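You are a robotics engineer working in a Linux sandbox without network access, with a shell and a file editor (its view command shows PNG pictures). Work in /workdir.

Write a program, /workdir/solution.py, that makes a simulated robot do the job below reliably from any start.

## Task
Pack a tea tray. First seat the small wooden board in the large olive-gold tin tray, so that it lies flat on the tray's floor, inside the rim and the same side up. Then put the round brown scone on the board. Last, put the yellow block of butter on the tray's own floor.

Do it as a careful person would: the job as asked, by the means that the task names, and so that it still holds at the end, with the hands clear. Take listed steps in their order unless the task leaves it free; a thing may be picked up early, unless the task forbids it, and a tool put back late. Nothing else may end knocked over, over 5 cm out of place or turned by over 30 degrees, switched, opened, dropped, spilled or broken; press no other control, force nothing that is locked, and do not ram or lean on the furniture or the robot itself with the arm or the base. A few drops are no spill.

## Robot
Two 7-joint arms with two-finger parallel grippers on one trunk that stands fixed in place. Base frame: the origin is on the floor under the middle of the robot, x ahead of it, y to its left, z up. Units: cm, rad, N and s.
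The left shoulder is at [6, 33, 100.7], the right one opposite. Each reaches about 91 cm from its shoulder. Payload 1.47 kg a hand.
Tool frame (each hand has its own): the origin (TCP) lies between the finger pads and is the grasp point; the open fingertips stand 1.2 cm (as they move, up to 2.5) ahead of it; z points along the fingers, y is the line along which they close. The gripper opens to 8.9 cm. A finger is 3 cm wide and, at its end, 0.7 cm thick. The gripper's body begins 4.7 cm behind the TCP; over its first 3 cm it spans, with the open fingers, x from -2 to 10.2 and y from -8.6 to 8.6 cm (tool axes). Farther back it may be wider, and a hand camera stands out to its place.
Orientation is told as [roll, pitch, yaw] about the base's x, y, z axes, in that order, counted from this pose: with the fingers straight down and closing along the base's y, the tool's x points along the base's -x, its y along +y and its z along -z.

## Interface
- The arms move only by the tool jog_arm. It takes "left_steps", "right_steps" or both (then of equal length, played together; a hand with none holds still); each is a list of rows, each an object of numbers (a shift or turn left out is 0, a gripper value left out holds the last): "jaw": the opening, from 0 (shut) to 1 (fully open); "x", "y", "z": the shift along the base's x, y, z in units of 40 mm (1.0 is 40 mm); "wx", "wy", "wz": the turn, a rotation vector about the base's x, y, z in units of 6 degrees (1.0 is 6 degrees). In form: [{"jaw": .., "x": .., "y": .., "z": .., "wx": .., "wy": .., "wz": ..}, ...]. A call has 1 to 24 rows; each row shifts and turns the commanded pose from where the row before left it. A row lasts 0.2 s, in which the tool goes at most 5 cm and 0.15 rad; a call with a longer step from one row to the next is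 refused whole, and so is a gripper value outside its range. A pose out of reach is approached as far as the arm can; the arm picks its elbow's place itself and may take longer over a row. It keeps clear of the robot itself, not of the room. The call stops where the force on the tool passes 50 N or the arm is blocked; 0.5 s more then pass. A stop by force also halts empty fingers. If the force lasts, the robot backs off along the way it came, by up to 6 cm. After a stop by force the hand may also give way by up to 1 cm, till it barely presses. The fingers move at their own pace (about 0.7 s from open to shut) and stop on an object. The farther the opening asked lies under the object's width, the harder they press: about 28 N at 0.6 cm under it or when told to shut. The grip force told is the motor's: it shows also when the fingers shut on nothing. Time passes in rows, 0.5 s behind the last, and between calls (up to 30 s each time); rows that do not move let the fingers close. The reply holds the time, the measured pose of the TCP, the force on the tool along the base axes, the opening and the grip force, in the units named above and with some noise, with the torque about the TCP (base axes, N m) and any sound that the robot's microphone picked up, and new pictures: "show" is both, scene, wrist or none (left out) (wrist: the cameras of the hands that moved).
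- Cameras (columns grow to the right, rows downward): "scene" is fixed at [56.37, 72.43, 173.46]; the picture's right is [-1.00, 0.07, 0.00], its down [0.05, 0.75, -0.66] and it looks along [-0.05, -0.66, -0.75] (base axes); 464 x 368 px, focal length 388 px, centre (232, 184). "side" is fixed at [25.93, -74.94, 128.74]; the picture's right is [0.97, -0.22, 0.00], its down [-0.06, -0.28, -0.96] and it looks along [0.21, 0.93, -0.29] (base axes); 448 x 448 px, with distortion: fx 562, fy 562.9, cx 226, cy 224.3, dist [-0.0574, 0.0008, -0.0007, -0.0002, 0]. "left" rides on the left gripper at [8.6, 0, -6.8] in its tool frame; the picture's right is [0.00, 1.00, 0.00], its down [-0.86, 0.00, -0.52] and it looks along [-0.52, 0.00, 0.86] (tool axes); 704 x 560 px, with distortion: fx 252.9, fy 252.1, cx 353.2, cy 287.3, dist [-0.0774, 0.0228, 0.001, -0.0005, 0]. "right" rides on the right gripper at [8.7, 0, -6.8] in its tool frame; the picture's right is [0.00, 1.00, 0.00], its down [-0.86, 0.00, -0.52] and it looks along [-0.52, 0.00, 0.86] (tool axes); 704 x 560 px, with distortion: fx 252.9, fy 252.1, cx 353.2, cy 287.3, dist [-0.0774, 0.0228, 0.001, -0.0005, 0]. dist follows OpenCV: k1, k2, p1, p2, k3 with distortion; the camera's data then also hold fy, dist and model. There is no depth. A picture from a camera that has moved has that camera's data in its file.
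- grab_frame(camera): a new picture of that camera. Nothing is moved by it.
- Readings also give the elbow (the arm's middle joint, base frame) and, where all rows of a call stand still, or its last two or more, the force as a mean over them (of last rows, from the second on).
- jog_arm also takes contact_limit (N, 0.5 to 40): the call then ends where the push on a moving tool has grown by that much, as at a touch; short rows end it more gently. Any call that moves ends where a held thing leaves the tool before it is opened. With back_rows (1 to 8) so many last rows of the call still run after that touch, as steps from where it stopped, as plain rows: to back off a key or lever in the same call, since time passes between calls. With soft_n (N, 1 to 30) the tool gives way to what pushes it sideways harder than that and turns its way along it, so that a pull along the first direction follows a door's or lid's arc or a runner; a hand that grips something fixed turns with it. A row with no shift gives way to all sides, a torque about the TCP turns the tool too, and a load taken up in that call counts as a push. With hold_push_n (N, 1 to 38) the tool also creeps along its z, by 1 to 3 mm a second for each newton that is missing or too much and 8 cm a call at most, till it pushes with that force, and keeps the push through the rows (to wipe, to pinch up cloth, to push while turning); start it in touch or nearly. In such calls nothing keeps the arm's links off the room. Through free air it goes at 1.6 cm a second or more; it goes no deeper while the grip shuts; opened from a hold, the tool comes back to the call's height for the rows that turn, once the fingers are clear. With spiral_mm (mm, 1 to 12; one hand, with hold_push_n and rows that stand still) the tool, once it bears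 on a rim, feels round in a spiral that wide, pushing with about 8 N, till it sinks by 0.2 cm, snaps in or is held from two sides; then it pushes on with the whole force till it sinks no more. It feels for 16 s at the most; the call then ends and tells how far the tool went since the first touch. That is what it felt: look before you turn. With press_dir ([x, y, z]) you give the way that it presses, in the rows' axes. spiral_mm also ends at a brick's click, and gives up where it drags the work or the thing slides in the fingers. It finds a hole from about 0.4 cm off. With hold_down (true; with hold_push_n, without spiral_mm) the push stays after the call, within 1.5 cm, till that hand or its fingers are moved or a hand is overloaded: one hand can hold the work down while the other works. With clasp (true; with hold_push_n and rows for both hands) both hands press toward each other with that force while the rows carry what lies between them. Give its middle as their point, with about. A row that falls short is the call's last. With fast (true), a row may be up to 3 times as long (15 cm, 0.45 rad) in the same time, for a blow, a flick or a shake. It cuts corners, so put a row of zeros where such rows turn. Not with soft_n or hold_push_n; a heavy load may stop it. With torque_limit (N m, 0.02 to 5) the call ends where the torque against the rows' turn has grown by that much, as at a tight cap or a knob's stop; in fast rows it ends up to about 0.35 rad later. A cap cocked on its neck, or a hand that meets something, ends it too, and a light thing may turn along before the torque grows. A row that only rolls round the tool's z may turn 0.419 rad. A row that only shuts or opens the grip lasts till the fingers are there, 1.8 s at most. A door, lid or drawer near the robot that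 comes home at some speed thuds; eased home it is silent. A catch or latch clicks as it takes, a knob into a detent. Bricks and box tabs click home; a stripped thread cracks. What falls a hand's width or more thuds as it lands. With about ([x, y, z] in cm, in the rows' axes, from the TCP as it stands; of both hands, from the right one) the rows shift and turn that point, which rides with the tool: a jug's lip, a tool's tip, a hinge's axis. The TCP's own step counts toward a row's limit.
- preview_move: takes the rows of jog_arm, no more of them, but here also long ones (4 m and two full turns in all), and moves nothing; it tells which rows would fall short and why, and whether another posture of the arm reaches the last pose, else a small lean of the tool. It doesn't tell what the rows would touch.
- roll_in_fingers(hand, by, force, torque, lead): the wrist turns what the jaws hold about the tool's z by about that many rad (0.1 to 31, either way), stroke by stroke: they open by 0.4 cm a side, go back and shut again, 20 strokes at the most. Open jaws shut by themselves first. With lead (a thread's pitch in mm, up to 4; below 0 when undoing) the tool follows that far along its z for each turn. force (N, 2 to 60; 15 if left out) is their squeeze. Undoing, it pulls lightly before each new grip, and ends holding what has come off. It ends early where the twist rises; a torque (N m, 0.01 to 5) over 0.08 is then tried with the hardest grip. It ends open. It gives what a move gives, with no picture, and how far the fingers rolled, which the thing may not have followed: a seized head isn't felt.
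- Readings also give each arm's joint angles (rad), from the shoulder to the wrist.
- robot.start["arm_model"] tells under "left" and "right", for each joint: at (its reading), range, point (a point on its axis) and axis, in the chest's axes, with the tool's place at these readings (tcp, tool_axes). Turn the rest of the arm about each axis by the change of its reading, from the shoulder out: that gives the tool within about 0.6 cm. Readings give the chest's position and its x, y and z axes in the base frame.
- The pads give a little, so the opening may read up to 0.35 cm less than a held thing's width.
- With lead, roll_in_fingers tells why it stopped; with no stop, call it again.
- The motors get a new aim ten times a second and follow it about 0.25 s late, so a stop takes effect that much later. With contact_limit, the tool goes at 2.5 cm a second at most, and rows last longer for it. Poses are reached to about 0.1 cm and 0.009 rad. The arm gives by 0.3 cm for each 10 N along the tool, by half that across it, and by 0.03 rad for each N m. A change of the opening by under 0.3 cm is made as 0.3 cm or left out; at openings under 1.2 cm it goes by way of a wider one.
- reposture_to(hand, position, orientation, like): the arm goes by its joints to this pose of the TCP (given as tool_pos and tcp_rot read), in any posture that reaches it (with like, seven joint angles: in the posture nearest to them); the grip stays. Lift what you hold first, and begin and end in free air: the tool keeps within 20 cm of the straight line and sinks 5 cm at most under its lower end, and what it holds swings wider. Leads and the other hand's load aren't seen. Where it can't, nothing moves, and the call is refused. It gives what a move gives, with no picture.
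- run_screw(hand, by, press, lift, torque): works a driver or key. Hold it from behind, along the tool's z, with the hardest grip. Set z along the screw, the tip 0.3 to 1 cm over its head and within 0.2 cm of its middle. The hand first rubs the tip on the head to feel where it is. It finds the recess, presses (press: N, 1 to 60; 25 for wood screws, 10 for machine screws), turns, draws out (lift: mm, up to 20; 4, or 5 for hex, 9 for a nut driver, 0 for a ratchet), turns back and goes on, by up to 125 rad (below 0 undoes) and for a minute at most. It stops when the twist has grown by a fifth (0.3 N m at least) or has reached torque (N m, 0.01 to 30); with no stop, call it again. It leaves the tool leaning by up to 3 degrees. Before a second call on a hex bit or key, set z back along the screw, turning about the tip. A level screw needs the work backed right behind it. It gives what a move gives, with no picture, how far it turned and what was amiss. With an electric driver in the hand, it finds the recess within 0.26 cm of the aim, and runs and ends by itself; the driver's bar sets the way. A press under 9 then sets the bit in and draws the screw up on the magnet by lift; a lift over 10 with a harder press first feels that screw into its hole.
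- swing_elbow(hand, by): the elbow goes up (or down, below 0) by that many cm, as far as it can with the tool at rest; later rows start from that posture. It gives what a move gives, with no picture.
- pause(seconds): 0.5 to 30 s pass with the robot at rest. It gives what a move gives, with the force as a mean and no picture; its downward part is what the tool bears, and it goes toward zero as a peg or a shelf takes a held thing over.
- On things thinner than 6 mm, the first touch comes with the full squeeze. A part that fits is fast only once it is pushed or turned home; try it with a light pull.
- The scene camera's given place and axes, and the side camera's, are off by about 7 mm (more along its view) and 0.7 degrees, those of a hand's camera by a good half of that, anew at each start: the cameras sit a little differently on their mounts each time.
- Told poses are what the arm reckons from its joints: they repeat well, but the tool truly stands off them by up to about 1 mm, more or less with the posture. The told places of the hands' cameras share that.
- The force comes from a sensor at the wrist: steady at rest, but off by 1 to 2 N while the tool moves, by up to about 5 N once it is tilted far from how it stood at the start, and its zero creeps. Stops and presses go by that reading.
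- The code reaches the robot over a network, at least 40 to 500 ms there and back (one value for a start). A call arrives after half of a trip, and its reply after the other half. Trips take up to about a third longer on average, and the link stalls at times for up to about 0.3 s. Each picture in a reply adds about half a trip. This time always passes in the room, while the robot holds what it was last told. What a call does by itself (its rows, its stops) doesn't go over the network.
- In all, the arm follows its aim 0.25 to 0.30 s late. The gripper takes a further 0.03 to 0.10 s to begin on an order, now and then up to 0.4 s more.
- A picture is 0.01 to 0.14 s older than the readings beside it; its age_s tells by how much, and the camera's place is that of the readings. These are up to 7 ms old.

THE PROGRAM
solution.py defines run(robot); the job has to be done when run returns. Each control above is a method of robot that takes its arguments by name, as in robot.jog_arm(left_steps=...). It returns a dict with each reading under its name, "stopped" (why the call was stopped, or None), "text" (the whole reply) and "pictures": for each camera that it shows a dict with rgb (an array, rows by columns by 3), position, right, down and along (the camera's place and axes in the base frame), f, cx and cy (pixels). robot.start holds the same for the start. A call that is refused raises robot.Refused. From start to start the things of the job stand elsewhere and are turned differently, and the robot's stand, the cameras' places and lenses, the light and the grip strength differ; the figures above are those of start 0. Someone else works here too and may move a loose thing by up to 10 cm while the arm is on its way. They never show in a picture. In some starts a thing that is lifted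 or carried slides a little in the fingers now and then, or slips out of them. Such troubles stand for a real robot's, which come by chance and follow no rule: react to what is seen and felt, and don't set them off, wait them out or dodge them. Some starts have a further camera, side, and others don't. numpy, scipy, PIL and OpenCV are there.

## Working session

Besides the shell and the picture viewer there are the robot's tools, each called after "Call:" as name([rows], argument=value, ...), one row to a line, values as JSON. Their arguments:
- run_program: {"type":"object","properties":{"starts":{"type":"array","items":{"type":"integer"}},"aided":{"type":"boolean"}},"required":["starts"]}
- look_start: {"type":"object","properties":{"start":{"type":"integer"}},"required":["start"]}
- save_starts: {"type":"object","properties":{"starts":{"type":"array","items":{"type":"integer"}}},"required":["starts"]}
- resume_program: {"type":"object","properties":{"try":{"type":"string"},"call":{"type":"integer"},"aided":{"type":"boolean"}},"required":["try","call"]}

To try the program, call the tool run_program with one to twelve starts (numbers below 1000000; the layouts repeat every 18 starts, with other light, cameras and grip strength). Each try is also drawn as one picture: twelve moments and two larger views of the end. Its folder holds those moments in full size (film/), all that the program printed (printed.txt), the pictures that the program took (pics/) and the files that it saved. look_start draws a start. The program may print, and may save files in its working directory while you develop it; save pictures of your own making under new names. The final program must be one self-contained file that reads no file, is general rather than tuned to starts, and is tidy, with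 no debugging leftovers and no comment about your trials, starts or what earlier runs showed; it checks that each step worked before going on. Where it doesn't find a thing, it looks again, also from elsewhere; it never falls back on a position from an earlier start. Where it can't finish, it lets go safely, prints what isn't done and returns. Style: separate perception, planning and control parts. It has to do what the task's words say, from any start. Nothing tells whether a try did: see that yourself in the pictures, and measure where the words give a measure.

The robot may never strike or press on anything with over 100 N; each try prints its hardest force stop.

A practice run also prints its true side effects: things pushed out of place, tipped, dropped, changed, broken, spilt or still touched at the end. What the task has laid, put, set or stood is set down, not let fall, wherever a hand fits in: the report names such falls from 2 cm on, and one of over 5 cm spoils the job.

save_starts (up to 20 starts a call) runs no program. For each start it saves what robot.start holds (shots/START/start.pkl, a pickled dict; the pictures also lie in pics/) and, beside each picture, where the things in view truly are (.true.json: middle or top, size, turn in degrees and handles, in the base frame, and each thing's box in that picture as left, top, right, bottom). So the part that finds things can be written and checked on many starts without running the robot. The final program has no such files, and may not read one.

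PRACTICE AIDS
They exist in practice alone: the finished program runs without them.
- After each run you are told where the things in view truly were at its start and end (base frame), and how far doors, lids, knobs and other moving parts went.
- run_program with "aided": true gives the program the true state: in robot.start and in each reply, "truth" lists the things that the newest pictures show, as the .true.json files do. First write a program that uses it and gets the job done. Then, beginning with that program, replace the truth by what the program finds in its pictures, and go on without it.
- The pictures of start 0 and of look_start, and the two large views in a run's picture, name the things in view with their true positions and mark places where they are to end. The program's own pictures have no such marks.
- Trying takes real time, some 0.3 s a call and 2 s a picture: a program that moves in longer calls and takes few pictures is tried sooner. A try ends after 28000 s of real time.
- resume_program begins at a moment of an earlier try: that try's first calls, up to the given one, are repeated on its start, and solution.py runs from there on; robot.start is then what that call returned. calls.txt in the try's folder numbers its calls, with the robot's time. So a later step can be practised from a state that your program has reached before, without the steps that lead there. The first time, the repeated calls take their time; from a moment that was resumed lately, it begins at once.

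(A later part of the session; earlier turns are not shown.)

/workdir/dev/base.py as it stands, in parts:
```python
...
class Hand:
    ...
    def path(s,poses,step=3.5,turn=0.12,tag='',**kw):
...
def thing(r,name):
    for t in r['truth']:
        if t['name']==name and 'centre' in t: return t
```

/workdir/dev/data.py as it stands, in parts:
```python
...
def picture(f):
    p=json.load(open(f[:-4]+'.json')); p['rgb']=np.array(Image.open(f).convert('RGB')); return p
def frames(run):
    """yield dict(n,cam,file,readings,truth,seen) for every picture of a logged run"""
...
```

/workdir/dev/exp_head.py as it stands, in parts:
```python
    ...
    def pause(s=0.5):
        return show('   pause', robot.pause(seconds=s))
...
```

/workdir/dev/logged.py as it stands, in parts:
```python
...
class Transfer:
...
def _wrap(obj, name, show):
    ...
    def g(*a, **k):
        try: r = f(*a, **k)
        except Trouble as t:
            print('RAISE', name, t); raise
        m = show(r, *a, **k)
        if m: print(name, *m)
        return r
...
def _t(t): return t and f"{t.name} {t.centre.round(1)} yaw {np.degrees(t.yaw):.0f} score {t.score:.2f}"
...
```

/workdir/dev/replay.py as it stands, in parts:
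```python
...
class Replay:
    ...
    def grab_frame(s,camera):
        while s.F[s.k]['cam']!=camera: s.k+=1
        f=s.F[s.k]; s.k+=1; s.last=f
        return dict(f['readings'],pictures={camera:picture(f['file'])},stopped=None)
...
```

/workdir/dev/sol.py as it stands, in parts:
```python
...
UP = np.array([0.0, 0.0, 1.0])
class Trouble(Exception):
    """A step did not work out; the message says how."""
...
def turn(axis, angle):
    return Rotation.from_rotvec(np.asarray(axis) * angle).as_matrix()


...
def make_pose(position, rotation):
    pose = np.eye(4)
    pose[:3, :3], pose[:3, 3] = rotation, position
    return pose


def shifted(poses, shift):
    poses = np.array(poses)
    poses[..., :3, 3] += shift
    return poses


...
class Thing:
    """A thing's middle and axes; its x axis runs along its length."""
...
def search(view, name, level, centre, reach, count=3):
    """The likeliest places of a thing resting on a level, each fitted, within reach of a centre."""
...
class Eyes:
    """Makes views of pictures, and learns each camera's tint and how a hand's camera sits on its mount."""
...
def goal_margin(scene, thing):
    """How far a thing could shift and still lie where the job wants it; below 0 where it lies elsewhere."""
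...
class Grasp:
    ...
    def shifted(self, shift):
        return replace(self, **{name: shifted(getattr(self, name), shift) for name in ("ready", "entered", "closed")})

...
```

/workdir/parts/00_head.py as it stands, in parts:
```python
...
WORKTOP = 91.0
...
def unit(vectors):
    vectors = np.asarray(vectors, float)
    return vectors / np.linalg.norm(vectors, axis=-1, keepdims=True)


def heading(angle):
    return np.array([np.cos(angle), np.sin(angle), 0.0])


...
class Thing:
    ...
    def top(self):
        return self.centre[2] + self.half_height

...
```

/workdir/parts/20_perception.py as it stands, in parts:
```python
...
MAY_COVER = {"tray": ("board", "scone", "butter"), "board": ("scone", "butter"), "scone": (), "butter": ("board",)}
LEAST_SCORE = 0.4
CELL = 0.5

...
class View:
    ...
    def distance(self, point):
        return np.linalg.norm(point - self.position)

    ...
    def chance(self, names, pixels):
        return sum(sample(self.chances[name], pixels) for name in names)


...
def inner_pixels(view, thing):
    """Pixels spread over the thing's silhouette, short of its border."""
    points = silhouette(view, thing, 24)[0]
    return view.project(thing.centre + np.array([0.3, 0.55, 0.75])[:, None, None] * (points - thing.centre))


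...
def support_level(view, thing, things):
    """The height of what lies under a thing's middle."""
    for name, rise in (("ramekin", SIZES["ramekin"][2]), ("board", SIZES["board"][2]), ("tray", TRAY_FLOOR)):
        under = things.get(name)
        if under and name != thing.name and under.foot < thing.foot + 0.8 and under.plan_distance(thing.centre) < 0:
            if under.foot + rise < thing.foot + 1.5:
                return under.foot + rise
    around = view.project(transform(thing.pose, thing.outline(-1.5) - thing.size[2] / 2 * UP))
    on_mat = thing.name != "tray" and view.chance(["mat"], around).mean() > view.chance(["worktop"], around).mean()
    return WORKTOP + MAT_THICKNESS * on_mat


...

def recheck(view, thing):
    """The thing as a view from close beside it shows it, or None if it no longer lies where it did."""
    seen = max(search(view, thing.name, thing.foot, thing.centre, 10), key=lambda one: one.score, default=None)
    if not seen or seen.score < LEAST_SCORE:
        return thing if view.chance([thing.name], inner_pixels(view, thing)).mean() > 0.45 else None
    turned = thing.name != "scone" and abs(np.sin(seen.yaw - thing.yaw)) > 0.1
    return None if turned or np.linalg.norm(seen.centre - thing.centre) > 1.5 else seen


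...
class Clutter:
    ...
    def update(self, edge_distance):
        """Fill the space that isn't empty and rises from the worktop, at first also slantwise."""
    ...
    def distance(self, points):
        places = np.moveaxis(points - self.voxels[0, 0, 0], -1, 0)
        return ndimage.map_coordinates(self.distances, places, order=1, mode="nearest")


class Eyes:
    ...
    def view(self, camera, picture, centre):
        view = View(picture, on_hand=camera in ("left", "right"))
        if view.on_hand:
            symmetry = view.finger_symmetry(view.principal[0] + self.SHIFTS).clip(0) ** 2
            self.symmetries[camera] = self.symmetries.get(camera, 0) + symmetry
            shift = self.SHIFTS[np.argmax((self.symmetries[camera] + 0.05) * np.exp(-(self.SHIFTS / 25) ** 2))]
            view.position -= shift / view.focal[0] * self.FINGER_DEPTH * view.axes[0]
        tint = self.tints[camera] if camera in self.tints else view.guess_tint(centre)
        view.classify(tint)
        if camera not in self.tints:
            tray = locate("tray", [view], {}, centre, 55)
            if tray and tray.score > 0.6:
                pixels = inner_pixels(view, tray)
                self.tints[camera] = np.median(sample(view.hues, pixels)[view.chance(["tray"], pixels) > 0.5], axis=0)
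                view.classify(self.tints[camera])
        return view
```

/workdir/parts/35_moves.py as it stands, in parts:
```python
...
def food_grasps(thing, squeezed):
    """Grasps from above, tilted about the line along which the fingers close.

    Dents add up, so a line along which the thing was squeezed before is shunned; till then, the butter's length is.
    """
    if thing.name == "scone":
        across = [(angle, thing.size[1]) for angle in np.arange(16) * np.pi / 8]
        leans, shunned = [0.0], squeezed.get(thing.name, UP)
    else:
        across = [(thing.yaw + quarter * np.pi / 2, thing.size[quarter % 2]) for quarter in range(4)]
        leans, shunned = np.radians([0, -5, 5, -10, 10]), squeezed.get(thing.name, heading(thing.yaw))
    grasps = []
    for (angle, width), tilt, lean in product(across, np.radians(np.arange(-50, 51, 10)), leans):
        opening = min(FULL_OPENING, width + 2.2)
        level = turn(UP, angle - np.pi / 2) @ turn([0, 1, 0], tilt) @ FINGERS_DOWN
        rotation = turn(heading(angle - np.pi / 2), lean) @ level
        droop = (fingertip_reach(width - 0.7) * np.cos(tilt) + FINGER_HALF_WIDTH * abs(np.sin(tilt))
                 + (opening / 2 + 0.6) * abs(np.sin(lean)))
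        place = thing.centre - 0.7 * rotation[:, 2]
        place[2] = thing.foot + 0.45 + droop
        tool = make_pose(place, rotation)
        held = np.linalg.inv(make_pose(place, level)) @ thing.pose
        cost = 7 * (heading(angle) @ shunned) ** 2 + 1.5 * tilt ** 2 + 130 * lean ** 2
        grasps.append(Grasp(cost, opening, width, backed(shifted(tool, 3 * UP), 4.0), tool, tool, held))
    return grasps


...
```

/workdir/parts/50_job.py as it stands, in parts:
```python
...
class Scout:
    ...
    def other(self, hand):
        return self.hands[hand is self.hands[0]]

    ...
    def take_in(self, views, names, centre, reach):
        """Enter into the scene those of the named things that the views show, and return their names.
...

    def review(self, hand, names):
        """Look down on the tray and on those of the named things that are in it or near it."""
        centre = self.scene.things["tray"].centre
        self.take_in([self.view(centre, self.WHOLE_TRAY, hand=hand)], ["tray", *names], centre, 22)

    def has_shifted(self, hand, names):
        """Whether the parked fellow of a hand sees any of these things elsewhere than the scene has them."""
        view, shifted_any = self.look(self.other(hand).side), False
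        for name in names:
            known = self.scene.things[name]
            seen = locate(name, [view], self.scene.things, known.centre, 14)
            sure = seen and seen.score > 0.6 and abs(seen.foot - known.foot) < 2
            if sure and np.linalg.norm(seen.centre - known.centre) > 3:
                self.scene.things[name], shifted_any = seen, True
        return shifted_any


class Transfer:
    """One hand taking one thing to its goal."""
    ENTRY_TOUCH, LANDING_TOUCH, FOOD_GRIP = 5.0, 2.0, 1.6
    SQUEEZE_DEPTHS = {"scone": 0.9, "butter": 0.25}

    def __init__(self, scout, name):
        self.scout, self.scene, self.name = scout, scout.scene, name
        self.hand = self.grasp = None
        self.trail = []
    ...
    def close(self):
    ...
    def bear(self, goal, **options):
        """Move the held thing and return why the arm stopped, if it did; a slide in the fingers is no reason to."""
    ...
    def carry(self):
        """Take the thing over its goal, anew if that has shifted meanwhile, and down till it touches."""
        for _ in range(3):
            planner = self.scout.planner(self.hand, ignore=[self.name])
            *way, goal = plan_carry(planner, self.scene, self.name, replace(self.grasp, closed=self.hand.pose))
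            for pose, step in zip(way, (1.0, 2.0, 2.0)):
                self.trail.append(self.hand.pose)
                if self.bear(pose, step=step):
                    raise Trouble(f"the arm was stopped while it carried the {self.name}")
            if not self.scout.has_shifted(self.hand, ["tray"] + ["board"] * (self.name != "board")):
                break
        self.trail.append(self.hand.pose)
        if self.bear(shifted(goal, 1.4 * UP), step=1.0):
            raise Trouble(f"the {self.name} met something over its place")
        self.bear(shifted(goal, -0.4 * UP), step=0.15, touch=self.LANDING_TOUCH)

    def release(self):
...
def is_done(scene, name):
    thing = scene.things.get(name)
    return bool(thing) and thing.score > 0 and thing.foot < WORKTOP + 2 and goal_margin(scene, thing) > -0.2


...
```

View /workdir/dev/a.png

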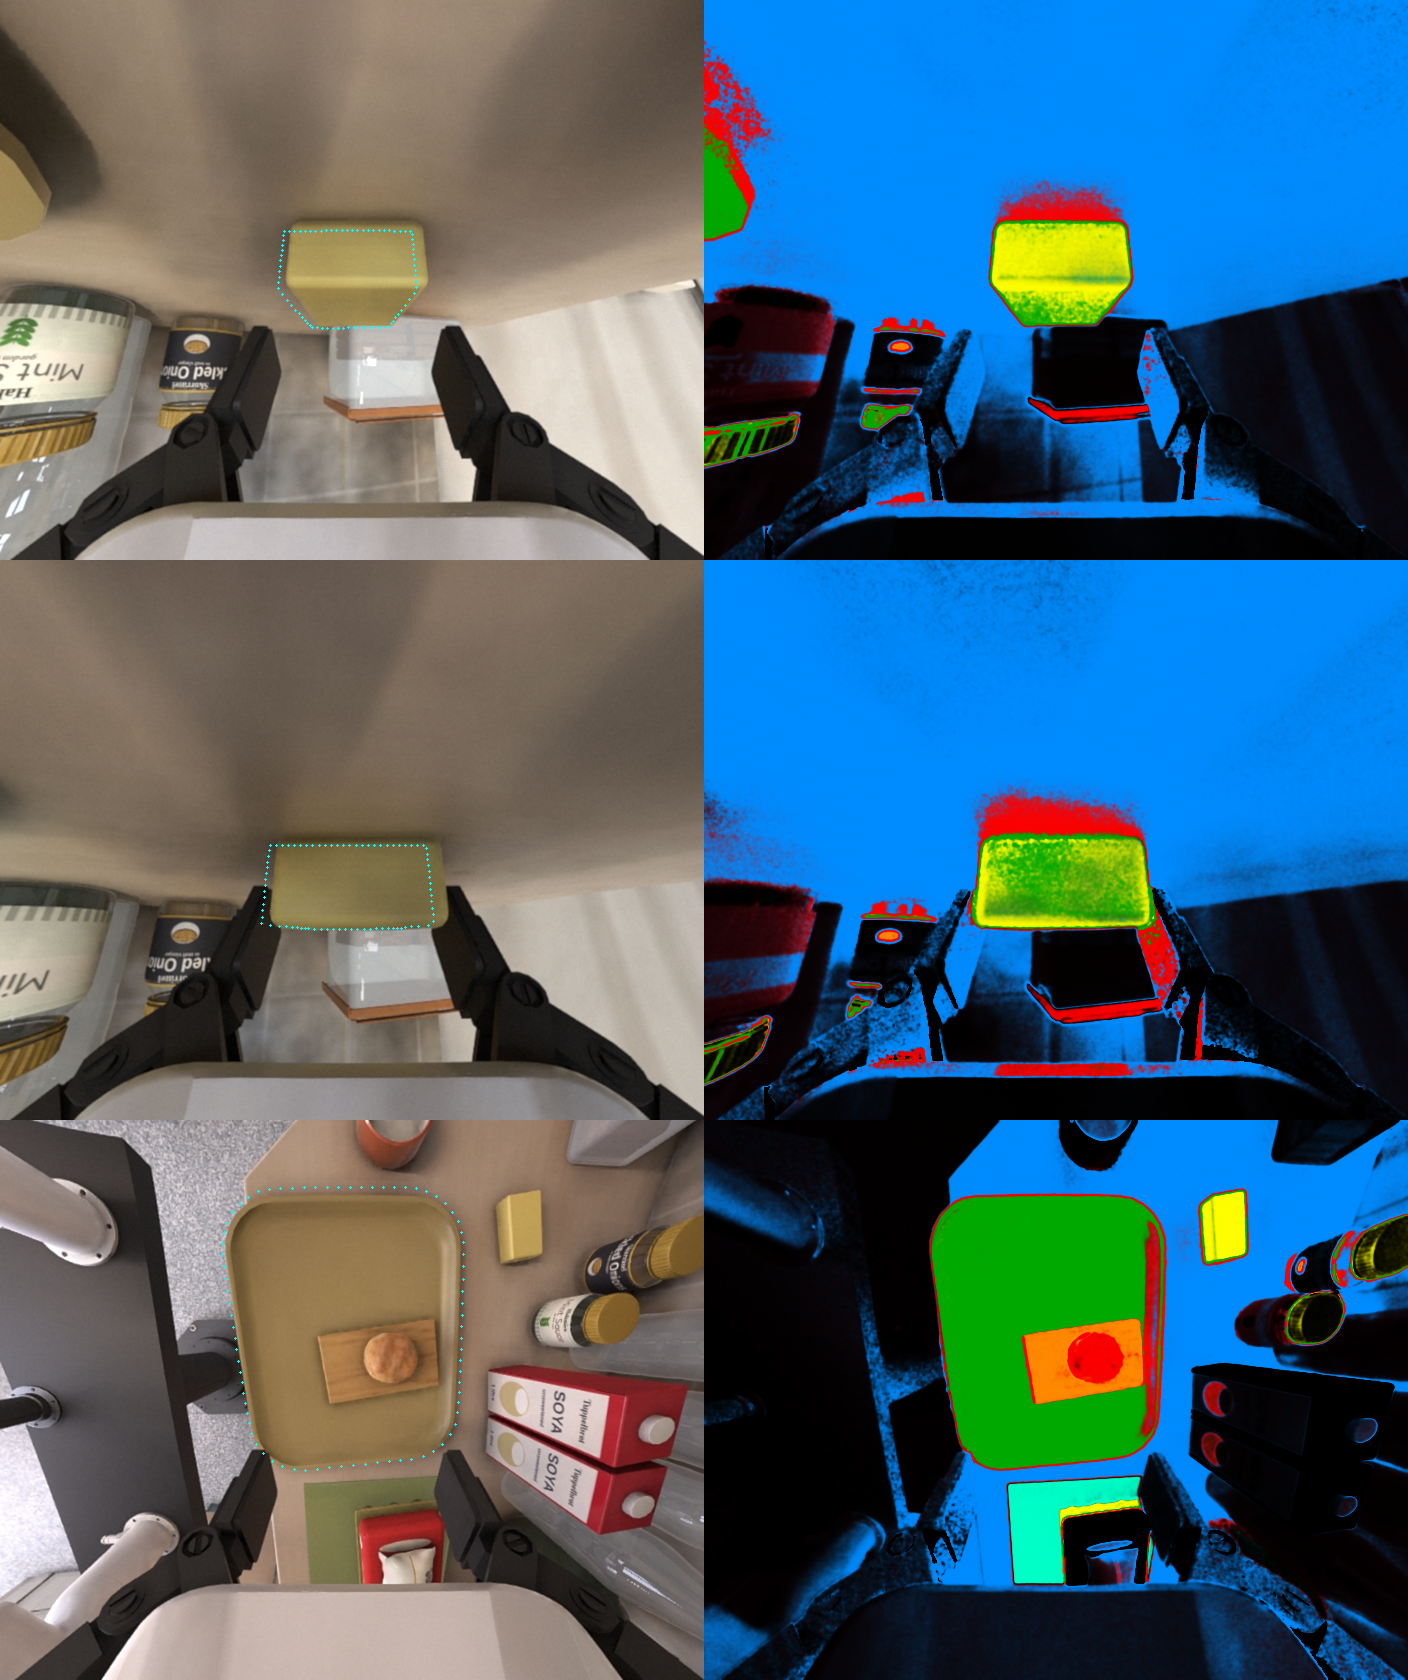

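```bash
cd /workdir; python3 - <<'E'
def sub(path, old, new):
    s=open(path).read()
    assert s.count(old)==1,(path,old,s.count(old))
    open(path,'w').write(s.replace(old,new))
P='parts/20_perception.py'
sub(P,'''    """The height of what lies under a thing's middle."""
    for name''','''    """The height of what lies under a thing's middle."""
    if thing.name == "tray":
        return WORKTOP
    for name''')
sub(P,'''    on_mat = thing.name != "tray" and view.chance''','''    on_mat = view.chance''')
sub(P,'''        return thing if view.chance([thing.name], inner_pixels(view, thing)).mean() > 0.45 else None
''','''        pixels = inner_pixels(view, thing)
        lead = view.chance([thing.name], pixels) - view.chance(["worktop", "mat"], pixels)
        return thing if lead.mean() > 0.25 else None
''')
M='parts/35_moves.py'
sub(M,'''    """Grasps from above, tilted about the line along which the fingers close.
''','''    """Grasps from above, tilted about the line along which the fingers close, best with the camera on top.
''')
sub(M,'''        cost = 7 * (heading(angle) @ shunned) ** 2 + 1.5 * tilt ** 2 + 130 * lean ** 2
''','''        cost = 7 * (heading(angle) @ shunned) ** 2 + 1.5 * tilt ** 2 + 30 * min(0, tilt + 0.3) ** 2 + 130 * lean ** 2
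''')
E
sh dev/build.sh; grep -n "" runs/026_start148/calls.txt | sed -n '112,128p' | cut -c1-170; cat dev/exp_head.py; echo ----; tail -40 dev/exp.py; grep -h "^reach butter" runs/01[3-5]_*/log.txt runs/02[456]_*/log.txt | awk '{print $5}' | sort | uniq -c; grep -l "slipped out" runs/0*/log.txt | tr '\n' ' '
```

```text
112:112 248.1 s jog_arm
113:113 248.5 s grab_frame
114:114 251.0 s jog_arm
115:115 251.3 s grab_frame
116:116 253.1 s jog_arm
117:117 254.4 s jog_arm
118:118 256.4 s jog_arm
119:119 257.8 s jog_arm
120:120 259.1 s jog_arm
121:121 260.5 s pause
122:122 261.9 s pause
123:123 264.6 s jog_arm
124:124 266.8 s jog_arm
125:125 268.3 s pause
126:126 269.6 s pause
127:127 271.1 s pause
128:128 272.5 s pause
import json
def run(robot):
    side = SIDE
    def show(tag, r):
        b = [t for t in r.get('truth', []) if 'butter' in t['name']]
        if r[side + '_finger_force'] > 0.25 or r['stopped'] or 'ask' not in tag: print(tag, 'w', r[side + '_width'], 'g', r[side + '_finger_force'], 'F', r[side + '_wrist_force'], (r['stopped'] or '')[:60])
        return r
    def jaw(w, n=2):
        return show(f'ask {w:.2f}', robot.jog_arm(**{side + '_steps': [{'jaw': w / 8.9}] * n}))
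    def pause(s=0.5):
        return show('   pause', robot.pause(seconds=s))
    def move(n=1, **k):
        return show(f'move {k}', robot.jog_arm(**{side + '_steps': [{a: v / 4 / n for a, v in k.items()}] * n}))
    script(jaw, pause, move, robot)
----
SIDE = 'left'
def script(jaw, pause, move, robot):
    jaw(8.9); move(3, z=5)
    r = robot.jog_arm(left_steps=[{'wz': -1.0}] * 15, about=[0.34, 0.47, 0.0]); print(r['stopped'], r['left_tool_pos'], r['left_tcp_rot'])
    move(5, z=-5.3)
    jaw(8.39); jaw(8.06); jaw(7.73); pause(3); pause(3)
    jaw(8.5); jaw(8.17); jaw(7.80); pause(3)
    jaw(8.39); jaw(8.06); jaw(7.73); pause(3);
    jaw(8.39); jaw(8.0); jaw(7.62); pause(3); pause(3)
    jaw(8.9)
     53 5.0
     26 8.0
runs/014_start103/log.txt runs/014_start114/log.txt runs/015_start121/log.txt runs/024_start136/log.txt runs/026_start143/log.txt runs/026_start148/log.txt 
```

```bash
cd /workdir; cat > solution.py <<'E'
import numpy as np
def run(robot):
    def look(tag, r):
        p = robot.grab_frame(camera='left')
        b = [t for t in p.get('truth', []) if 'butter' in t['name']]
        rel = b and (np.subtract(b[0]['centre'], r['left_tool_pos']).round(2).tolist(), b[0]['yaw'], b[0]['tilt'])
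        print(tag, 't', r['time'], r['left_tool_pos'], 'w', r['left_width'], 'g', r['left_finger_force'], 'F', r['left_wrist_force'], rel, (r['stopped'] or '')[:70])
    look('start', robot.pause(seconds=0.5))
    look('lift', robot.jog_arm(left_steps=[{'z': 0.24}] * 3))
    look('hold', robot.pause(seconds=3))
    look('hold', robot.pause(seconds=6))
    for k in range(7):
        look('side', robot.jog_arm(left_steps=[{'x': -0.137, 'y': -0.21}] * 2))
E
```

```text
(no output)
```

Call:
resume_program(try="026_start148", call=95, aided=true)

```text
start 148: the program ran to its end; ended at 244 s after 22 calls; force stops 0; side effects: none; picture: runs/027_start148/film.png
truly, at the start (base frame, cm): narrow pine board middle [63.0, 34.0, 95.9], turned -90.0 degrees; tin tray top [61.0, 3.0, 91.4], turned 0.0 degrees; scone middle [52.9, -35.1, 94.0], turned 94.0 degrees; block of butter middle [81.7, 36.3, 92.3], turned 111.0 degrees; tin tray middle [61.0, 3.0, 91.9], turned 0.0 degrees; bag of wraps middle [66.2, -27.9, 101.1]; red egg box middle [66.5, -32.0, 95.4], turned -86.0 degrees; soya carton middle [84.0, 0.5, 101.4], turned -82.0 degrees; soya carton middle [85.0, -7.5, 101.4], turned -85.0 degrees; bag of herbs middle [67.0, -40.6, 100.6]
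truly, at the end (base frame, cm): narrow pine board middle [60.2, -4.8, 91.8], turned -82.0 degrees; tin tray top [61.0, 3.0, 91.4], turned 0.0 degrees; scone middle [61.2, -4.2, 94.6], turned 110.0 degrees; block of butter middle [78.6, 32.7, 92.3], turned 119.0 degrees; ramekin middle [63.0, 34.0, 93.3], turned -90.0 degrees; shortcake biscuit middle [93.0, 36.0, 94.4], turned -88.0 degrees; shortcake biscuit middle [93.0, 36.0, 93.2], turned -89.0 degrees; mint sauce jar middle [90.0, 11.0, 96.3], turned -90.0 degrees; shortcake biscuit middle [93.0, 36.0, 92.0], turned -90.0 degrees; biscuit tub middle [93.0, 39.0, 95.2], turned -90.0 degrees; biscuit tub lid middle [93.0, 39.0, 99.9], turned -90.0 degrees; pickled onions jar middle [97.0, 19.0, 96.3], turned -90.0 degrees; shortcake biscuit middle [93.0, 42.0, 94.4], turned -92.0 degrees; shortcake biscuit middle [93.0, 42.0, 93.2], turned -91.0 degrees; shortcake biscuit middle [93.0, 42.0, 92.0], turned -90.0 degrees; tin tray middle [61.0, 3.0, 91.9], turned 0.0 degrees
truly, parts that move: pan unit drawer slides from 0 (shut) to 370 (open) mm: 0 at the start, 0 to 0 on the way, 0 at the end; corner unit drawer slides from 0 (shut) to 370 (open) mm: 0 at the start, 0 to 0 on the way, 0 at the end
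start t 216.3 [81.0, 36.11, 93.78] w 7.8 g 2.6 F [0.1, 0.4, 0.2] ([0.7, 0.29, -1.48], 111.0, 0) 
lift t 218.4 [80.97, 36.17, 96.62] w 7.8 g 2.6 F [0.7, 0.2, -1.2] ([0.73, 0.23, -1.42], 111.0, 0) 
hold t 222.9 [80.98, 36.15, 96.63] w 7.8 g 2.7 F [0.6, 0.2, -1.4] ([0.72, 0.25, -1.43], 111.0, 0) 
hold t 230.3 [80.98, 36.15, 96.63] w 7.8 g 2.3 F [0.7, 0.4, -1.3] ([0.72, 0.25, -1.43], 111.0, 0) 
side t 232.2 [79.88, 34.52, 96.6] w 7.8 g 2.4 F [0.5, 0.1, -1.5] ([0.72, 0.28, -1.4], 111.0, 0) 
side t 234.3 [78.83, 32.79, 96.73] w 7.63 g 0.0 F [0.7, 0.0, -0.2] ([-0.23, -0.09, -4.43], 119.0, 0) 
side t 235.7 [78.75, 32.66, 96.65] w 7.63 g 0.1 F [0.6, 0.1, -0.4] ([-0.15, 0.04, -4.35], 119.0, 0) stopped in row 1 (left hand): the held thing left the tool; the comman
side t 237.7 [77.64, 31.05, 96.67] w 7.63 g 0.0 F [0.2, 0.1, -0.2] ([0.96, 1.65, -4.37], 119.0, 0) 
side t 239.7 [76.52, 29.31, 96.64] w 7.63 g 0.0 F [0.3, 0.3, -0.4] ([2.08, 3.39, -4.34], 119.0, 0) 
side t 241.6 [75.45, 27.63, 96.69] w 7.63 g 0.2 F [0.2, 0.2, -0.2] ([3.15, 5.07, -4.39], 119.0, 0) 
side t 243.7 [74.28, 25.96, 96.61] w 7.63 g 0.0 F [0.2, 0.0, -0.3] ([4.32, 6.74, -4.31], 119.0, 0)
```

```bash
cd /workdir; cp dev/sol.py solution.py; cat > dev/shifts.py <<'E'
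import sys,re; sys.path[:0]=['/workdir/dev']
from replay import *
from multiprocessing import Pool
def one(run):
    L=open(run+'/log.txt').read().split('\n'); known={}; out=[]; mode=None; asks={}; skip=0
    for l in L:
        m=re.match(r'locate (\w+) \w+ \[ *([-\d.]+) +([-\d.]+) +([-\d.]+) *\] yaw (-?\d+)',l)
        if l.startswith('locate') and skip: skip-=1; continue
        if m: known[m[1]]=S.Thing(m[1],S.make_pose([float(m[i]) for i in (2,3,4)],S.turn(S.UP,np.radians(float(m[5])))))
        if l.startswith('reach'): name=l.split()[1]; mode=['board'] if name=='board' else None
        if l.startswith('plan_carry'): mode=['tray']+['board']*(name!='board')
        if l.startswith(('run','RAISE')): mode=None
        m=re.match(r' +(\d+) grab_frame',l)
        if m and mode: asks[int(m[1])]=[known[n] for n in mode]; skip=len(mode); mode=None
    F=list(frames(run)); eyes=S.Eyes(); c=known['tray'].centre
    for f in F:
        if f['n']==0 or f['n'] in asks or len([g for g in F if 0<g['n']<=f['n']])<=2:
            v=eyes.view(f['cam'],picture(f['file']),c)
            for k in asks.get(f['n'],[]):
                s=max(S.search(v,k.name,k.foot,k.centre,14),key=lambda t:t.score,default=None)
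                out.append((run[-3:],f['n'],k.name+('^' if k.foot>93 else ''),s.score if s else 0,np.linalg.norm(s.centre-k.centre) if s else 0))
    return out
if __name__=='__main__':
    runs=sorted(sum((glob.glob(f'/workdir/runs/{p}_*') for p in ('014','015','024','025','026')),[]))
    R=sum(Pool(4).map(one,runs),[])
    for n in ('board^','board','tray'):
        A=np.array([r[3:] for r in R if r[2]==n]); ok=A[:,0]>0.6
        print(n,len(A),'sure',ok.sum(),'scores',np.percentile(A[:,0],[0,10,25,50]).round(2),'dist',np.percentile(A[ok,1],[50,90,97,100]).round(2))
    print([(r[0],r[1],r[2],round(r[3],2),round(r[4],1)) for r in R if r[4]>1.8 or r[3]<0.6])
E
nproc; OMP_NUM_THREADS=1 python3 dev/shifts.py 2>&1 | sed 's/np.float64//g'
```

```text
2
board^ 51 sure 49 scores [0.   0.84 0.9  0.94] dist [0.77 1.45 2.39 2.64]
board 104 sure 103 scores [0.38 0.78 0.82 0.9 ] dist [0.29 0.68 0.93 6.15]
tray 155 sure 148 scores [0.32 0.67 0.74 0.84] dist [0.44 0.98 2.04 2.99]
[('106', 17, 'board^', 0, 0), ('106', 24, 'tray', (0.48), (0.6)), ('109', 16, 'board^', (0.94), (2.1)), ('109', 195, 'tray', (0.69), (2.1)), ('110', 86, 'board', (0.38), (0.2)), ('114', 146, 'tray', (0.48), (2.1)), ('115', 59, 'tray', (0.79), (2.0)), ('115', 90, 'tray', (0.66), (2.5)), ('118', 17, 'board^', (0.33), (0.4)), ('118', 24, 'tray', (0.32), (0.3)), ('118', 93, 'tray', (0.51), (1.0)), ('123', 16, 'board^', (0.94), (2.6)), ('114', 65, 'tray', (0.46), (0.8)), ('114', 107, 'tray', (0.69), (2.2)), ('121', 110, 'tray', (0.55), (0.3)), ('132', 93, 'tray', (0.97), (3.0)), ('132', 97, 'tray', (0.9), (3.0)), ('138', 21, 'board^', (0.84), (2.6)), ('138', 60, 'tray', (0.5), (0.9)), ('144', 64, 'board', (0.96), (6.1)), ('144', 68, 'board', (0.99), (6.1))]
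```

```bash
cd /workdir; grep -E "locate (tray|board)|^reach|plan_carry|^review" runs/024_start132/log.txt | cut -c1-120; python3 - <<'E'
s=open('/workdir/dev/shifts.py').read()
s=s.replace("np.linalg.norm(s.centre-k.centre) if s else 0","np.degrees(np.linalg.norm(S.unit(s.centre-v.position)-S.unit(k.centre-v.position))) if s else 0,v.distance(k.centre)").replace("[(r[0],r[1],r[2],round(r[3],2),round(r[4],1)) for r in R if r[4]>1.8 or r[3]<0.6]","[(r[0],r[1],r[2],round(r[3],2),round(r[4],1),round(r[5])) for r in R if r[4]>1.1]")
open('/workdir/dev/shifts.py','w').write(s)
E
sed -i 's/Pool(4)/Pool(2)/' dev/shifts.py; OMP_NUM_THREADS=1 python3 dev/shifts.py 2>&1 | sed 's/np.float64//g'
```

```text
locate tray tray [55.   3.1 91.9] yaw 8 score 0.94
locate tray tray [54.1  0.9 91.9] yaw 7 score 0.75
locate tray tray [54.1  1.1 91.9] yaw 7 score 0.77
locate tray tray [53.3  0.3 91.9] yaw 7 score 0.79
locate tray tray [54.1  1.1 91.9] yaw 7 score 0.78
locate tray tray [54.3  0.8 91.9] yaw 7 score 1.00
locate board board [58.6 28.9 95.9] yaw 0 score 0.99
locate board board [58.5 28.8 95.9] yaw 0 score 0.94
reach board left 3.4 0.8 [ 0.01 -0.96 -0.28] [ 1.    0.01 -0.  ]
locate board board [57.9 28.4 95.9] yaw -3 score 0.92
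plan_carry [51.7 32.4 99.3] [49.6 17.  99.3] [47.4  1.6 99.3] [47.6  0.3 96.2]
locate tray tray [54.2  0.3 91.9] yaw 7 score 0.84
locate tray None
locate board board [54.4 -4.  91.8] yaw 12 score 1.00
review ('board', 3.0, 1.0)
reach scone right 0.2 6.8 [ 0.32  0.13 -0.94] [-0.87 -0.36 -0.34]
plan_carry [ 48.3 -30.1  97.7] [ 46.4 -16.   97.7] [54.2 -4.2 97.7] [54.2 -4.2 95.1]
locate tray tray [54.7  0.9 91.9] yaw 8 score 0.92
locate board board [54.4 -4.2 91.8] yaw 12 score 0.83
locate tray tray [51.4  0.5 91.9] yaw 7 score 0.42
locate board board [53.9 -3.5 91.8] yaw 12 score 1.00
review ('board', 3.4, 1.0) ('scone', 1.8, 0.92)
reach butter left 7.4 8.0 [ 0.5   0.01 -0.87] [0.87 0.02 0.5 ]
plan_carry [71.4 24.9 96.7] [57.  15.4 96.7] [42.7  5.9 96.7] [42.7  5.9 94.1]
locate tray tray [54.6 -1.  93.1] yaw 7 score 0.72
locate board board [53.8 -4.  92. ] yaw 12 score 0.92
plan_carry [42.6  5.9 99.4] [45.2  6.2 99.4] [47.7  6.5 99.4] [47.7  6.5 95.3]
locate tray tray [54.6 -1.  93.1] yaw 7 score 0.66
locate board board [53.8 -4.  92. ] yaw 12 score 0.94
locate tray tray [54.3  0.4 93.1] yaw 7 score 0.91
locate board board [54.  -4.1 92. ] yaw 12 score 0.98
review ('board', 3.5, 0.98) ('scone', 1.8, 0.96) ('butter', 3.2, 0.98)
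board^ 51 sure 49 scores [0.   0.84 0.9  0.94] dist [0.35 0.69 0.85 1.01]
board 104 sure 103 scores [0.38 0.78 0.82 0.9 ] dist [0.22 0.46 1.04 5.19]
tray 155 sure 148 scores [0.32 0.67 0.74 0.84] dist [0.32 0.88 1.26 2.83]
[('109', 195, 'tray', (0.69), (1.5), 58), ('114', 146, 'tray', (0.48), (1.2), 60), ('115', 59, 'tray', (0.79), (1.3), 57), ('115', 90, 'tray', (0.66), (1.5), 61), ('114', 107, 'tray', (0.69), (1.2), 60), ('132', 93, 'tray', (0.97), (2.8), 60), ('132', 97, 'tray', (0.9), (2.8), 60), ('144', 64, 'board', (0.96), (5.2), 65), ('144', 68, 'board', (0.99), (5.1), 65)]
```

```bash
cd /workdir; python3 - <<'E'
import glob,re
from collections import Counter
C=Counter(); X=[]
for run in sorted(sum((glob.glob(f'/workdir/runs/{p}_*') for p in ('014','015','024','025','026')),[])):
    L=open(run+'/log.txt').read().split('\n')
    for i,l in enumerate(L):
        m=re.match(r'run (\w+) ok',l)
        if m:
            j=max(k for k in range(i) if L[k].startswith('plan_carry'))
            goal=float(re.findall(r'([\d.]+) *\]',L[j])[-1])
            js=[x for x in L[j:i] if ' jog ' in x]
            t=[x for x in js if 'touch' in x]
            land=t[0] if t else js[-3]
            z=float(re.search(r', ([\d.]+)\] F',land)[1])
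            C[m[1],bool(t)]+=1; X.append((m[1],bool(t),round(z-goal,2),run[-3:]))
print(C)
import numpy as np
for n in ('board','scone','butter'):
    print(n,np.percentile([x[2] for x in X if x[0]==n and x[1]],[0,10,50,90,100]),[x[2:] for x in X if x[0]==n and not x[1]])
E
```

```text
Counter({('board', True): 51, ('scone', True): 51, ('butter', True): 45, ('butter', False): 6})
board [-0.3  -0.19 -0.04  0.4   1.15] []
scone [-0.18 -0.04  0.07  0.3   0.8 ] []
butter [-0.11  -0.066  0.05   0.506  1.26 ] [(-0.36, '114'), (-0.46, '115'), (-0.32, '118'), (-0.65, '114'), (-0.39, '132'), (-0.34, '133')]
```

```bash
cd /workdir; for r in 014_start114 015_start115 015_start118 024_start114 024_start133; do echo == $r; tac runs/$r/log.txt | awk '/^run butter ok/{f=1} f{print; n++} n>11{exit}' | tac | grep -E "tray|plan_carry|jog" | cut -c1-135; done
```

```text
== 014_start114
plan_carry [71.8 25.4 98.7] [65.4 17.4 98.7] [59.   9.4 98.7] [59.   9.4 96.1]
   143 jog l t 247.0 [71.83, 25.48, 98.65] F [-0.6, 0.0, -0.9] w 4.88 g 4.5 
   144 jog l t 249.0 [65.36, 17.39, 98.73] F [-0.4, 0.1, -1.3] w 4.88 g 4.0 
   145 jog l t 250.9 [59.0, 9.48, 98.63] F [-0.1, 0.2, -0.9] w 4.88 g 3.7 
locate tray tray [53.5 -1.3 93.3] yaw 7 score 0.48
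   147 jog l t 252.3 [59.04, 9.48, 97.54] F [-0.4, 0.6, -1.5] w 4.88 g 4.2 
   148 jog l t 255.6 [59.03, 9.46, 95.74] F [-0.4, 0.2, -1.5] w 4.88 g 4.0 
   149 jog l t 256.8 [59.01, 9.42, 95.71] F [-0.4, 0.4, -0.6] w 6.36 g 0.1 
   150 jog l t 258.5 [56.0, 9.1, 102.27] F [-0.1, 0.2, -0.4] w 6.36 g 0.0 
== 015_start115
plan_carry [64.9 41.4 98.9] [67.8 25.1 98.9] [60.7 10.2 98.9] [60.7 10.2 96.3]
   87 jog l t 180.7 [64.86, 41.42, 98.92] F [-1.9, -2.1, -2.9] w 4.84 g 3.9 
   88 jog l t 183.3 [67.78, 25.24, 98.96] F [-1.9, -1.8, -2.9] w 4.84 g 3.8 
   89 jog l t 186.0 [60.68, 10.13, 98.93] F [-2.0, -2.1, -2.8] w 4.84 g 3.4 
locate tray tray [53.8  1.8 92.7] yaw 172 score 0.75
   91 jog l t 187.8 [60.75, 10.2, 97.68] F [-1.8, -1.9, -2.9] w 4.84 g 3.7 
   92 jog l t 191.1 [60.76, 10.08, 95.84] F [-2.2, -2.1, -2.8] w 4.84 g 3.3 
   93 jog l t 192.5 [60.76, 10.08, 95.86] F [-2.1, -2.1, -1.7] w 6.41 g 0.1 
   94 jog l t 194.3 [57.64, 10.37, 102.5] F [-2.0, -2.1, -1.8] w 6.41 g 0.1 
== 015_start118
plan_carry [81.4 19.  99. ] [65.  11.1 99. ] [48.5  3.1 99. ] [48.5  3.1 96.4]
   90 jog l t 191.2 [81.39, 19.08, 99.06] F [-0.5, -0.3, 0.2] w 4.96 g 5.3 
   91 jog l t 194.1 [65.03, 11.13, 99.07] F [0.8, 1.0, -1.0] w 4.96 g 5.1 
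   92 jog l t 197.0 [48.47, 3.02, 99.12] F [1.3, 1.4, -2.4] w 4.96 g 4.9 
locate tray tray [55.7 -3.3 93.3] yaw 90 score 0.46
   94 jog l t 198.8 [48.38, 3.14, 97.78] F [1.4, 1.6, -2.6] w 4.96 g 5.6 
   95 jog l t 202.1 [48.55, 3.12, 96.08] F [1.3, 1.5, -2.6] w 4.96 g 5.0 
   96 jog l t 203.5 [48.55, 3.12, 96.1] F [1.5, 1.6, -1.7] w 6.4 g 0.0 
   97 jog l t 205.4 [48.55, 0.08, 102.67] F [1.4, 1.6, -2.2] w 6.4 g 0.0 
== 024_start114
plan_carry [76.8 22.  98. ] [61.2 14.2 98. ] [45.5  6.5 98. ] [45.5  6.5 95.4]
   104 jog l t 180.8 [76.87, 21.93, 97.94] F [-0.3, 0.0, -0.8] w 7.76 g 1.7 
   105 jog l t 183.2 [61.18, 14.36, 97.9] F [0.2, 0.3, -1.6] w 7.76 g 1.9 
   106 jog l t 185.6 [45.47, 6.47, 97.98] F [0.1, 0.1, -1.4] w 7.76 g 1.7 
locate tray tray [53.6 -1.2 93.3] yaw 6 score 0.66
   108 jog l t 187.0 [45.59, 6.51, 96.87] F [0.0, 0.0, -0.8] w 7.76 g 2.1 
   109 jog l t 190.2 [45.56, 6.44, 94.75] F [0.1, 0.1, -1.1] w 7.76 g 1.9 
   110 jog l t 191.5 [45.58, 6.51, 94.85] F [0.1, 0.1, -0.3] w 8.88 g 0.1 
   111 jog l t 193.3 [45.29, 9.08, 101.88] F [0.2, 0.4, -0.5] w 8.88 g 0.0 
== 024_start133
plan_carry [65.8 41.4 98.4] [68.4 25.  98.4] [61.2 10.1 98.4] [61.2 10.1 95.8]
   94 jog l t 168.7 [65.8, 41.45, 98.4] F [-0.2, -0.5, -1.6] w 4.84 g 3.5 
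   95 jog l t 171.3 [68.41, 25.01, 98.48] F [0.0, -0.2, -1.6] w 4.84 g 3.6 
   96 jog l t 173.8 [61.12, 10.1, 98.43] F [0.0, -0.3, -1.5] w 4.84 g 3.6 
locate tray tray [53.8  1.  93.3] yaw 172 score 0.75
   98 jog l t 175.5 [61.15, 10.0, 97.28] F [0.1, -0.3, -1.1] w 4.84 g 3.9 
   99 jog l t 178.8 [61.18, 10.19, 95.46] F [0.0, -0.2, -1.2] w 4.84 g 3.8 
   100 jog l t 180.2 [61.19, 10.2, 95.48] F [-0.1, -0.2, -0.2] w 6.4 g 0.0 
   101 jog l t 182.1 [59.2, 10.39, 102.88] F [0.3, -0.4, -0.3] w 6.4 g 0.1 
```

```bash
cd /workdir; python3 - <<'E'
def sub(path, old, new):
    s=open(path).read()
    assert s.count(old)==1,(path,old,s.count(old))
    open(path,'w').write(s.replace(old,new))
J='parts/50_job.py'
s=open(J).read()
a=s.index('    def review(self'); b=s.index('class Transfer:')
s=s[:a]+'''    def review(self, hand, names):
        """Look down on the tray for the named things; one that doesn't show there no longer counts as seen."""
        things = self.scene.things
        centre = things["tray"].centre
        found = self.take_in([self.view(centre, self.WHOLE_TRAY, hand=hand)], ["tray", *names], centre, 22)
        for name in things.keys() & set(names) - set(found):
            things[name] = replace(things[name], score=0.0)

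    def has_shifted(self, hand, names):
        """Whether the parked fellow of a hand sees any of these things elsewhere than the scene has them."""
        view, things = self.look(self.other(hand).side), self.scene.things
        moved = {thing.name: thing for thing in (seen_elsewhere(view, things[name]) for name in names) if thing}
        things.update(moved)
        return bool(moved)


'''+s[b:]
open(J,'w').write(s)
sub(J,'''        self.bear(shifted(goal, -0.4 * UP), step=0.15, touch=self.LANDING_TOUCH)
''','''        if not self.bear(shifted(goal, -1.2 * UP), step=0.15, touch=self.LANDING_TOUCH):
            raise Trouble(f"the {self.name} met nothing to rest on")
''')
sub(J,'''    thing = scene.things.get(name)
    return bool(thing) and thing.score > 0 and thing.foot < WORKTOP + 2 and goal_margin(scene, thing) > -0.2
''','''    """Whether the thing was seen at its goal; the board may reach to where the tray's wall begins to rise."""
    thing, slack = scene.things.get(name), 0.8 if name == "board" else 0.2
    return bool(thing) and thing.score > 0 and thing.foot < WORKTOP + 2 and goal_margin(scene, thing) > -slack
''')
P='parts/20_perception.py'
sub(P,'''def recheck(view, thing):
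    """The thing as a view from close beside it shows it, or None if it no longer lies where it did."""
    seen = max(search(view, thing.name, thing.foot, thing.centre, 10), key=lambda one: one.score, default=None)
''','''def best_near(view, thing, reach):
    """The best match for a known thing on its own level within reach of its place, or None."""
    return max(search(view, thing.name, thing.foot, thing.centre, reach), key=lambda one: one.score, default=None)


def seen_elsewhere(view, thing):
    """The thing as a view from afar shows it, if that is clearly not where it lay; else None."""
    seen = best_near(view, thing, 14)
    if not seen or seen.score < SURE_SCORE:
        return None
    parallax = np.linalg.norm(unit(seen.centre - view.position) - unit(thing.centre - view.position))
    return seen if parallax > 0.04 else None


def recheck(view, thing):
    """The thing as a view from close beside it shows it, or None if it no longer lies where it did."""
    seen = best_near(view, thing, 10)
''')
sub(P,'''LEAST_SCORE = 0.4
''','''LEAST_SCORE, SURE_SCORE = 0.4, 0.6
''')
sub(P,'''tray.score > 0.6''','''tray.score > SURE_SCORE''')
E
cat >> dev/trace.py <<'E'
_wrap(globals(), 'seen_elsewhere', lambda r, v, t: (t.name, _t(r)))
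E
cat > dev/x_withdraw.py <<'E'

_carry = Transfer.carry; _once = set()
def _c(self):
    _carry(self)
    if self.name not in _once:
        _once.add(self.name); raise Trouble('forced')
Transfer.carry = _c
E
sh dev/build.sh dev/x_withdraw.py; awk 'length>120{print FILENAME": "FNR": "length}' dev/sol.py; cp dev/logged.py solution.py; python3 -c "import solution; print({'a':1,'b':2}.keys() & {'a','b','c'} - {'b'})"
```

```text
{'a'}
```

Call:
run_program(starts=[132,145,133])

```text
start 132: the program ran to its end; ended at 346 s after 207 calls; force stops 0; side effects: none; picture: runs/028_start132/film.png
truly, at the start (base frame, cm): narrow pine board middle [58.0, 29.0, 95.9], turned -90.0 degrees; tin tray top [54.2, 1.0, 91.4], turned 97.0 degrees; scone middle [48.7, -29.9, 94.0], turned -19.0 degrees; block of butter middle [71.4, 25.1, 92.3], turned -89.0 degrees; tin tray middle [54.2, 1.0, 91.9], turned 97.0 degrees; ramekin middle [58.0, 29.0, 93.3], turned -90.0 degrees; bag of wraps middle [61.2, -32.9, 101.1]; red egg box middle [61.5, -37.0, 95.4], turned -86.0 degrees; soya carton middle [79.0, -4.5, 101.4], turned -82.0 degrees; pan unit drawer middle [59.5, -11.2, 77.2], slid to 0.0 (shut 0.0, open 37.0); soya carton middle [80.0, -12.5, 101.4], turned -85.0 degrees
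truly, at the end (base frame, cm): narrow pine board middle [54.3, -3.2, 91.8], turned -76.0 degrees; tin tray top [54.3, 1.0, 91.4], turned 97.0 degrees; scone middle [54.9, -3.5, 94.6], turned 10.0 degrees; block of butter middle [59.3, 9.9, 92.7], turned -173.0 degrees; bag of herbs middle [62.0, -45.6, 100.6]; bag of wraps middle [61.2, -32.9, 101.1]; red egg box middle [61.5, -37.0, 95.4], turned -86.0 degrees; green glass board middle [59.0, -46.5, 91.3], turned -90.0 degrees; ramekin middle [58.0, 29.0, 93.3], turned -90.0 degrees; clear fruit bowl middle [64.0, -63.5, 97.9], turned -90.0 degrees; dinner plate middle [64.0, -63.5, 92.8], turned -90.0 degrees
truly, parts that move: pan unit drawer slides from 0 (shut) to 370 (open) mm: 0 at the start, 0 to 0 on the way, 0 at the end; corner unit drawer slides from 0 (shut) to 370 (open) mm: 0 at the start, 0 to 0 on the way, 0 at the end

start 145: the program ran to its end; ended at 368 s after 219 calls; force stops 0; side effects: none; picture: runs/028_start145/film.png
truly, at the start (base frame, cm): narrow pine board middle [58.0, 29.0, 95.9], turned -90.0 degrees; tin tray top [56.0, -2.0, 91.4], turned 0.0 degrees; scone middle [48.0, -26.5, 94.0], turned 170.0 degrees; block of butter middle [72.9, 24.8, 92.3], turned 17.0 degrees; tin tray middle [56.0, -2.0, 91.9], turned 0.0 degrees; bag of wraps middle [61.2, -32.9, 101.1]; soya carton middle [79.0, -4.5, 101.4], turned -82.0 degrees; red egg box middle [61.5, -37.0, 95.4], turned -86.0 degrees; soya carton middle [80.0, -12.5, 101.4], turned -85.0 degrees
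truly, at the end (base frame, cm): narrow pine board middle [55.6, -9.4, 91.8], turned -85.0 degrees; tin tray top [56.0, -2.0, 91.4], turned 0.0 degrees; scone middle [55.5, -9.4, 94.6], turned -165.0 degrees; block of butter middle [60.1, 4.6, 92.7], turned 0.0 degrees; bag of herbs middle [62.0, -45.6, 100.6]; bag of wraps middle [61.2, -32.9, 101.1]; red egg box middle [61.5, -37.0, 95.4], turned -86.0 degrees; green glass board middle [59.0, -46.5, 91.3], turned -90.0 degrees; ramekin middle [58.0, 29.0, 93.3], turned -90.0 degrees; red apple middle [61.8, -59.0, 95.8], turned 55.0 degrees; bunch of bananas middle [64.7, -66.0, 102.6], turned -74.0 degrees; red apple middle [59.4, -65.6, 95.8], turned 125.0 degrees; clear fruit bowl middle [64.0, -63.5, 97.9], turned -90.0 degrees; orange middle [68.3, -61.2, 95.9]; dinner plate middle [64.0, -63.5, 92.8], turned -90.0 degrees
truly, parts that move: pan unit drawer slides from 0 (shut) to 370 (open) mm: 0 at the start, 0 to 0 on the way, 0 at the end; corner unit drawer slides from 0 (shut) to 370 (open) mm: 0 at the start, 0 to 0 on the way, 0 at the end

start 133: the program ran to its end; ended at 384 s after 201 calls; force stops 0; side effects: none; picture: runs/028_start133/film.png
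truly, at the start (base frame, cm): narrow pine board middle [58.0, 29.0, 95.9], turned -90.0 degrees; tin tray top [54.4, 2.9, 91.4], turned -96.0 degrees; scone middle [48.0, -42.0, 94.0], turned -3.0 degrees; block of butter middle [65.4, 41.3, 92.3], turned 178.0 degrees; tin tray middle [54.4, 2.9, 91.9], turned -96.0 degrees; bag of wraps middle [61.2, -32.9, 101.1]; ramekin middle [58.0, 29.0, 93.3], turned -90.0 degrees; red egg box middle [61.5, -37.0, 95.4], turned -86.0 degrees; soya carton middle [79.0, -4.5, 101.4], turned -82.0 degrees
truly, at the end (base frame, cm): narrow pine board middle [52.3, -1.3, 91.8], turned -88.0 degrees; tin tray top [54.4, 2.9, 91.4], turned -96.0 degrees; scone middle [52.6, -1.1, 94.6], turned 10.0 degrees; block of butter middle [57.6, 10.3, 92.7], turned 173.0 degrees; bag of herbs middle [62.0, -45.6, 100.6]; bag of wraps middle [61.2, -32.9, 101.1]; red egg box middle [61.5, -37.0, 95.4], turned -86.0 degrees; ramekin middle [58.0, 29.0, 93.3], turned -90.0 degrees; green glass board middle [59.0, -46.5, 91.3], turned -90.0 degrees; red apple middle [61.9, -59.1, 95.8], turned 56.0 degrees; bunch of bananas middle [64.7, -66.0, 102.6], turned -74.0 degrees; red apple middle [59.4, -65.6, 95.8], turned 125.0 degrees; clear fruit bowl middle [64.0, -63.5, 97.9], turned -90.0 degrees; orange middle [68.3, -61.2, 95.9]; dinner plate middle [64.0, -63.5, 92.8], turned -90.0 degrees; red apple middle [65.9, -68.1, 95.7], turned -88.0 degrees
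truly, parts that move: corner unit drawer slides from 0 (shut) to 370 (open) mm: 0 at the start, 0 to 0 on the way, 0 at the end; pan unit drawer slides from 0 (shut) to 370 (open) mm: 0 at the start, 0 to 0 on the way, 0 at the end
```

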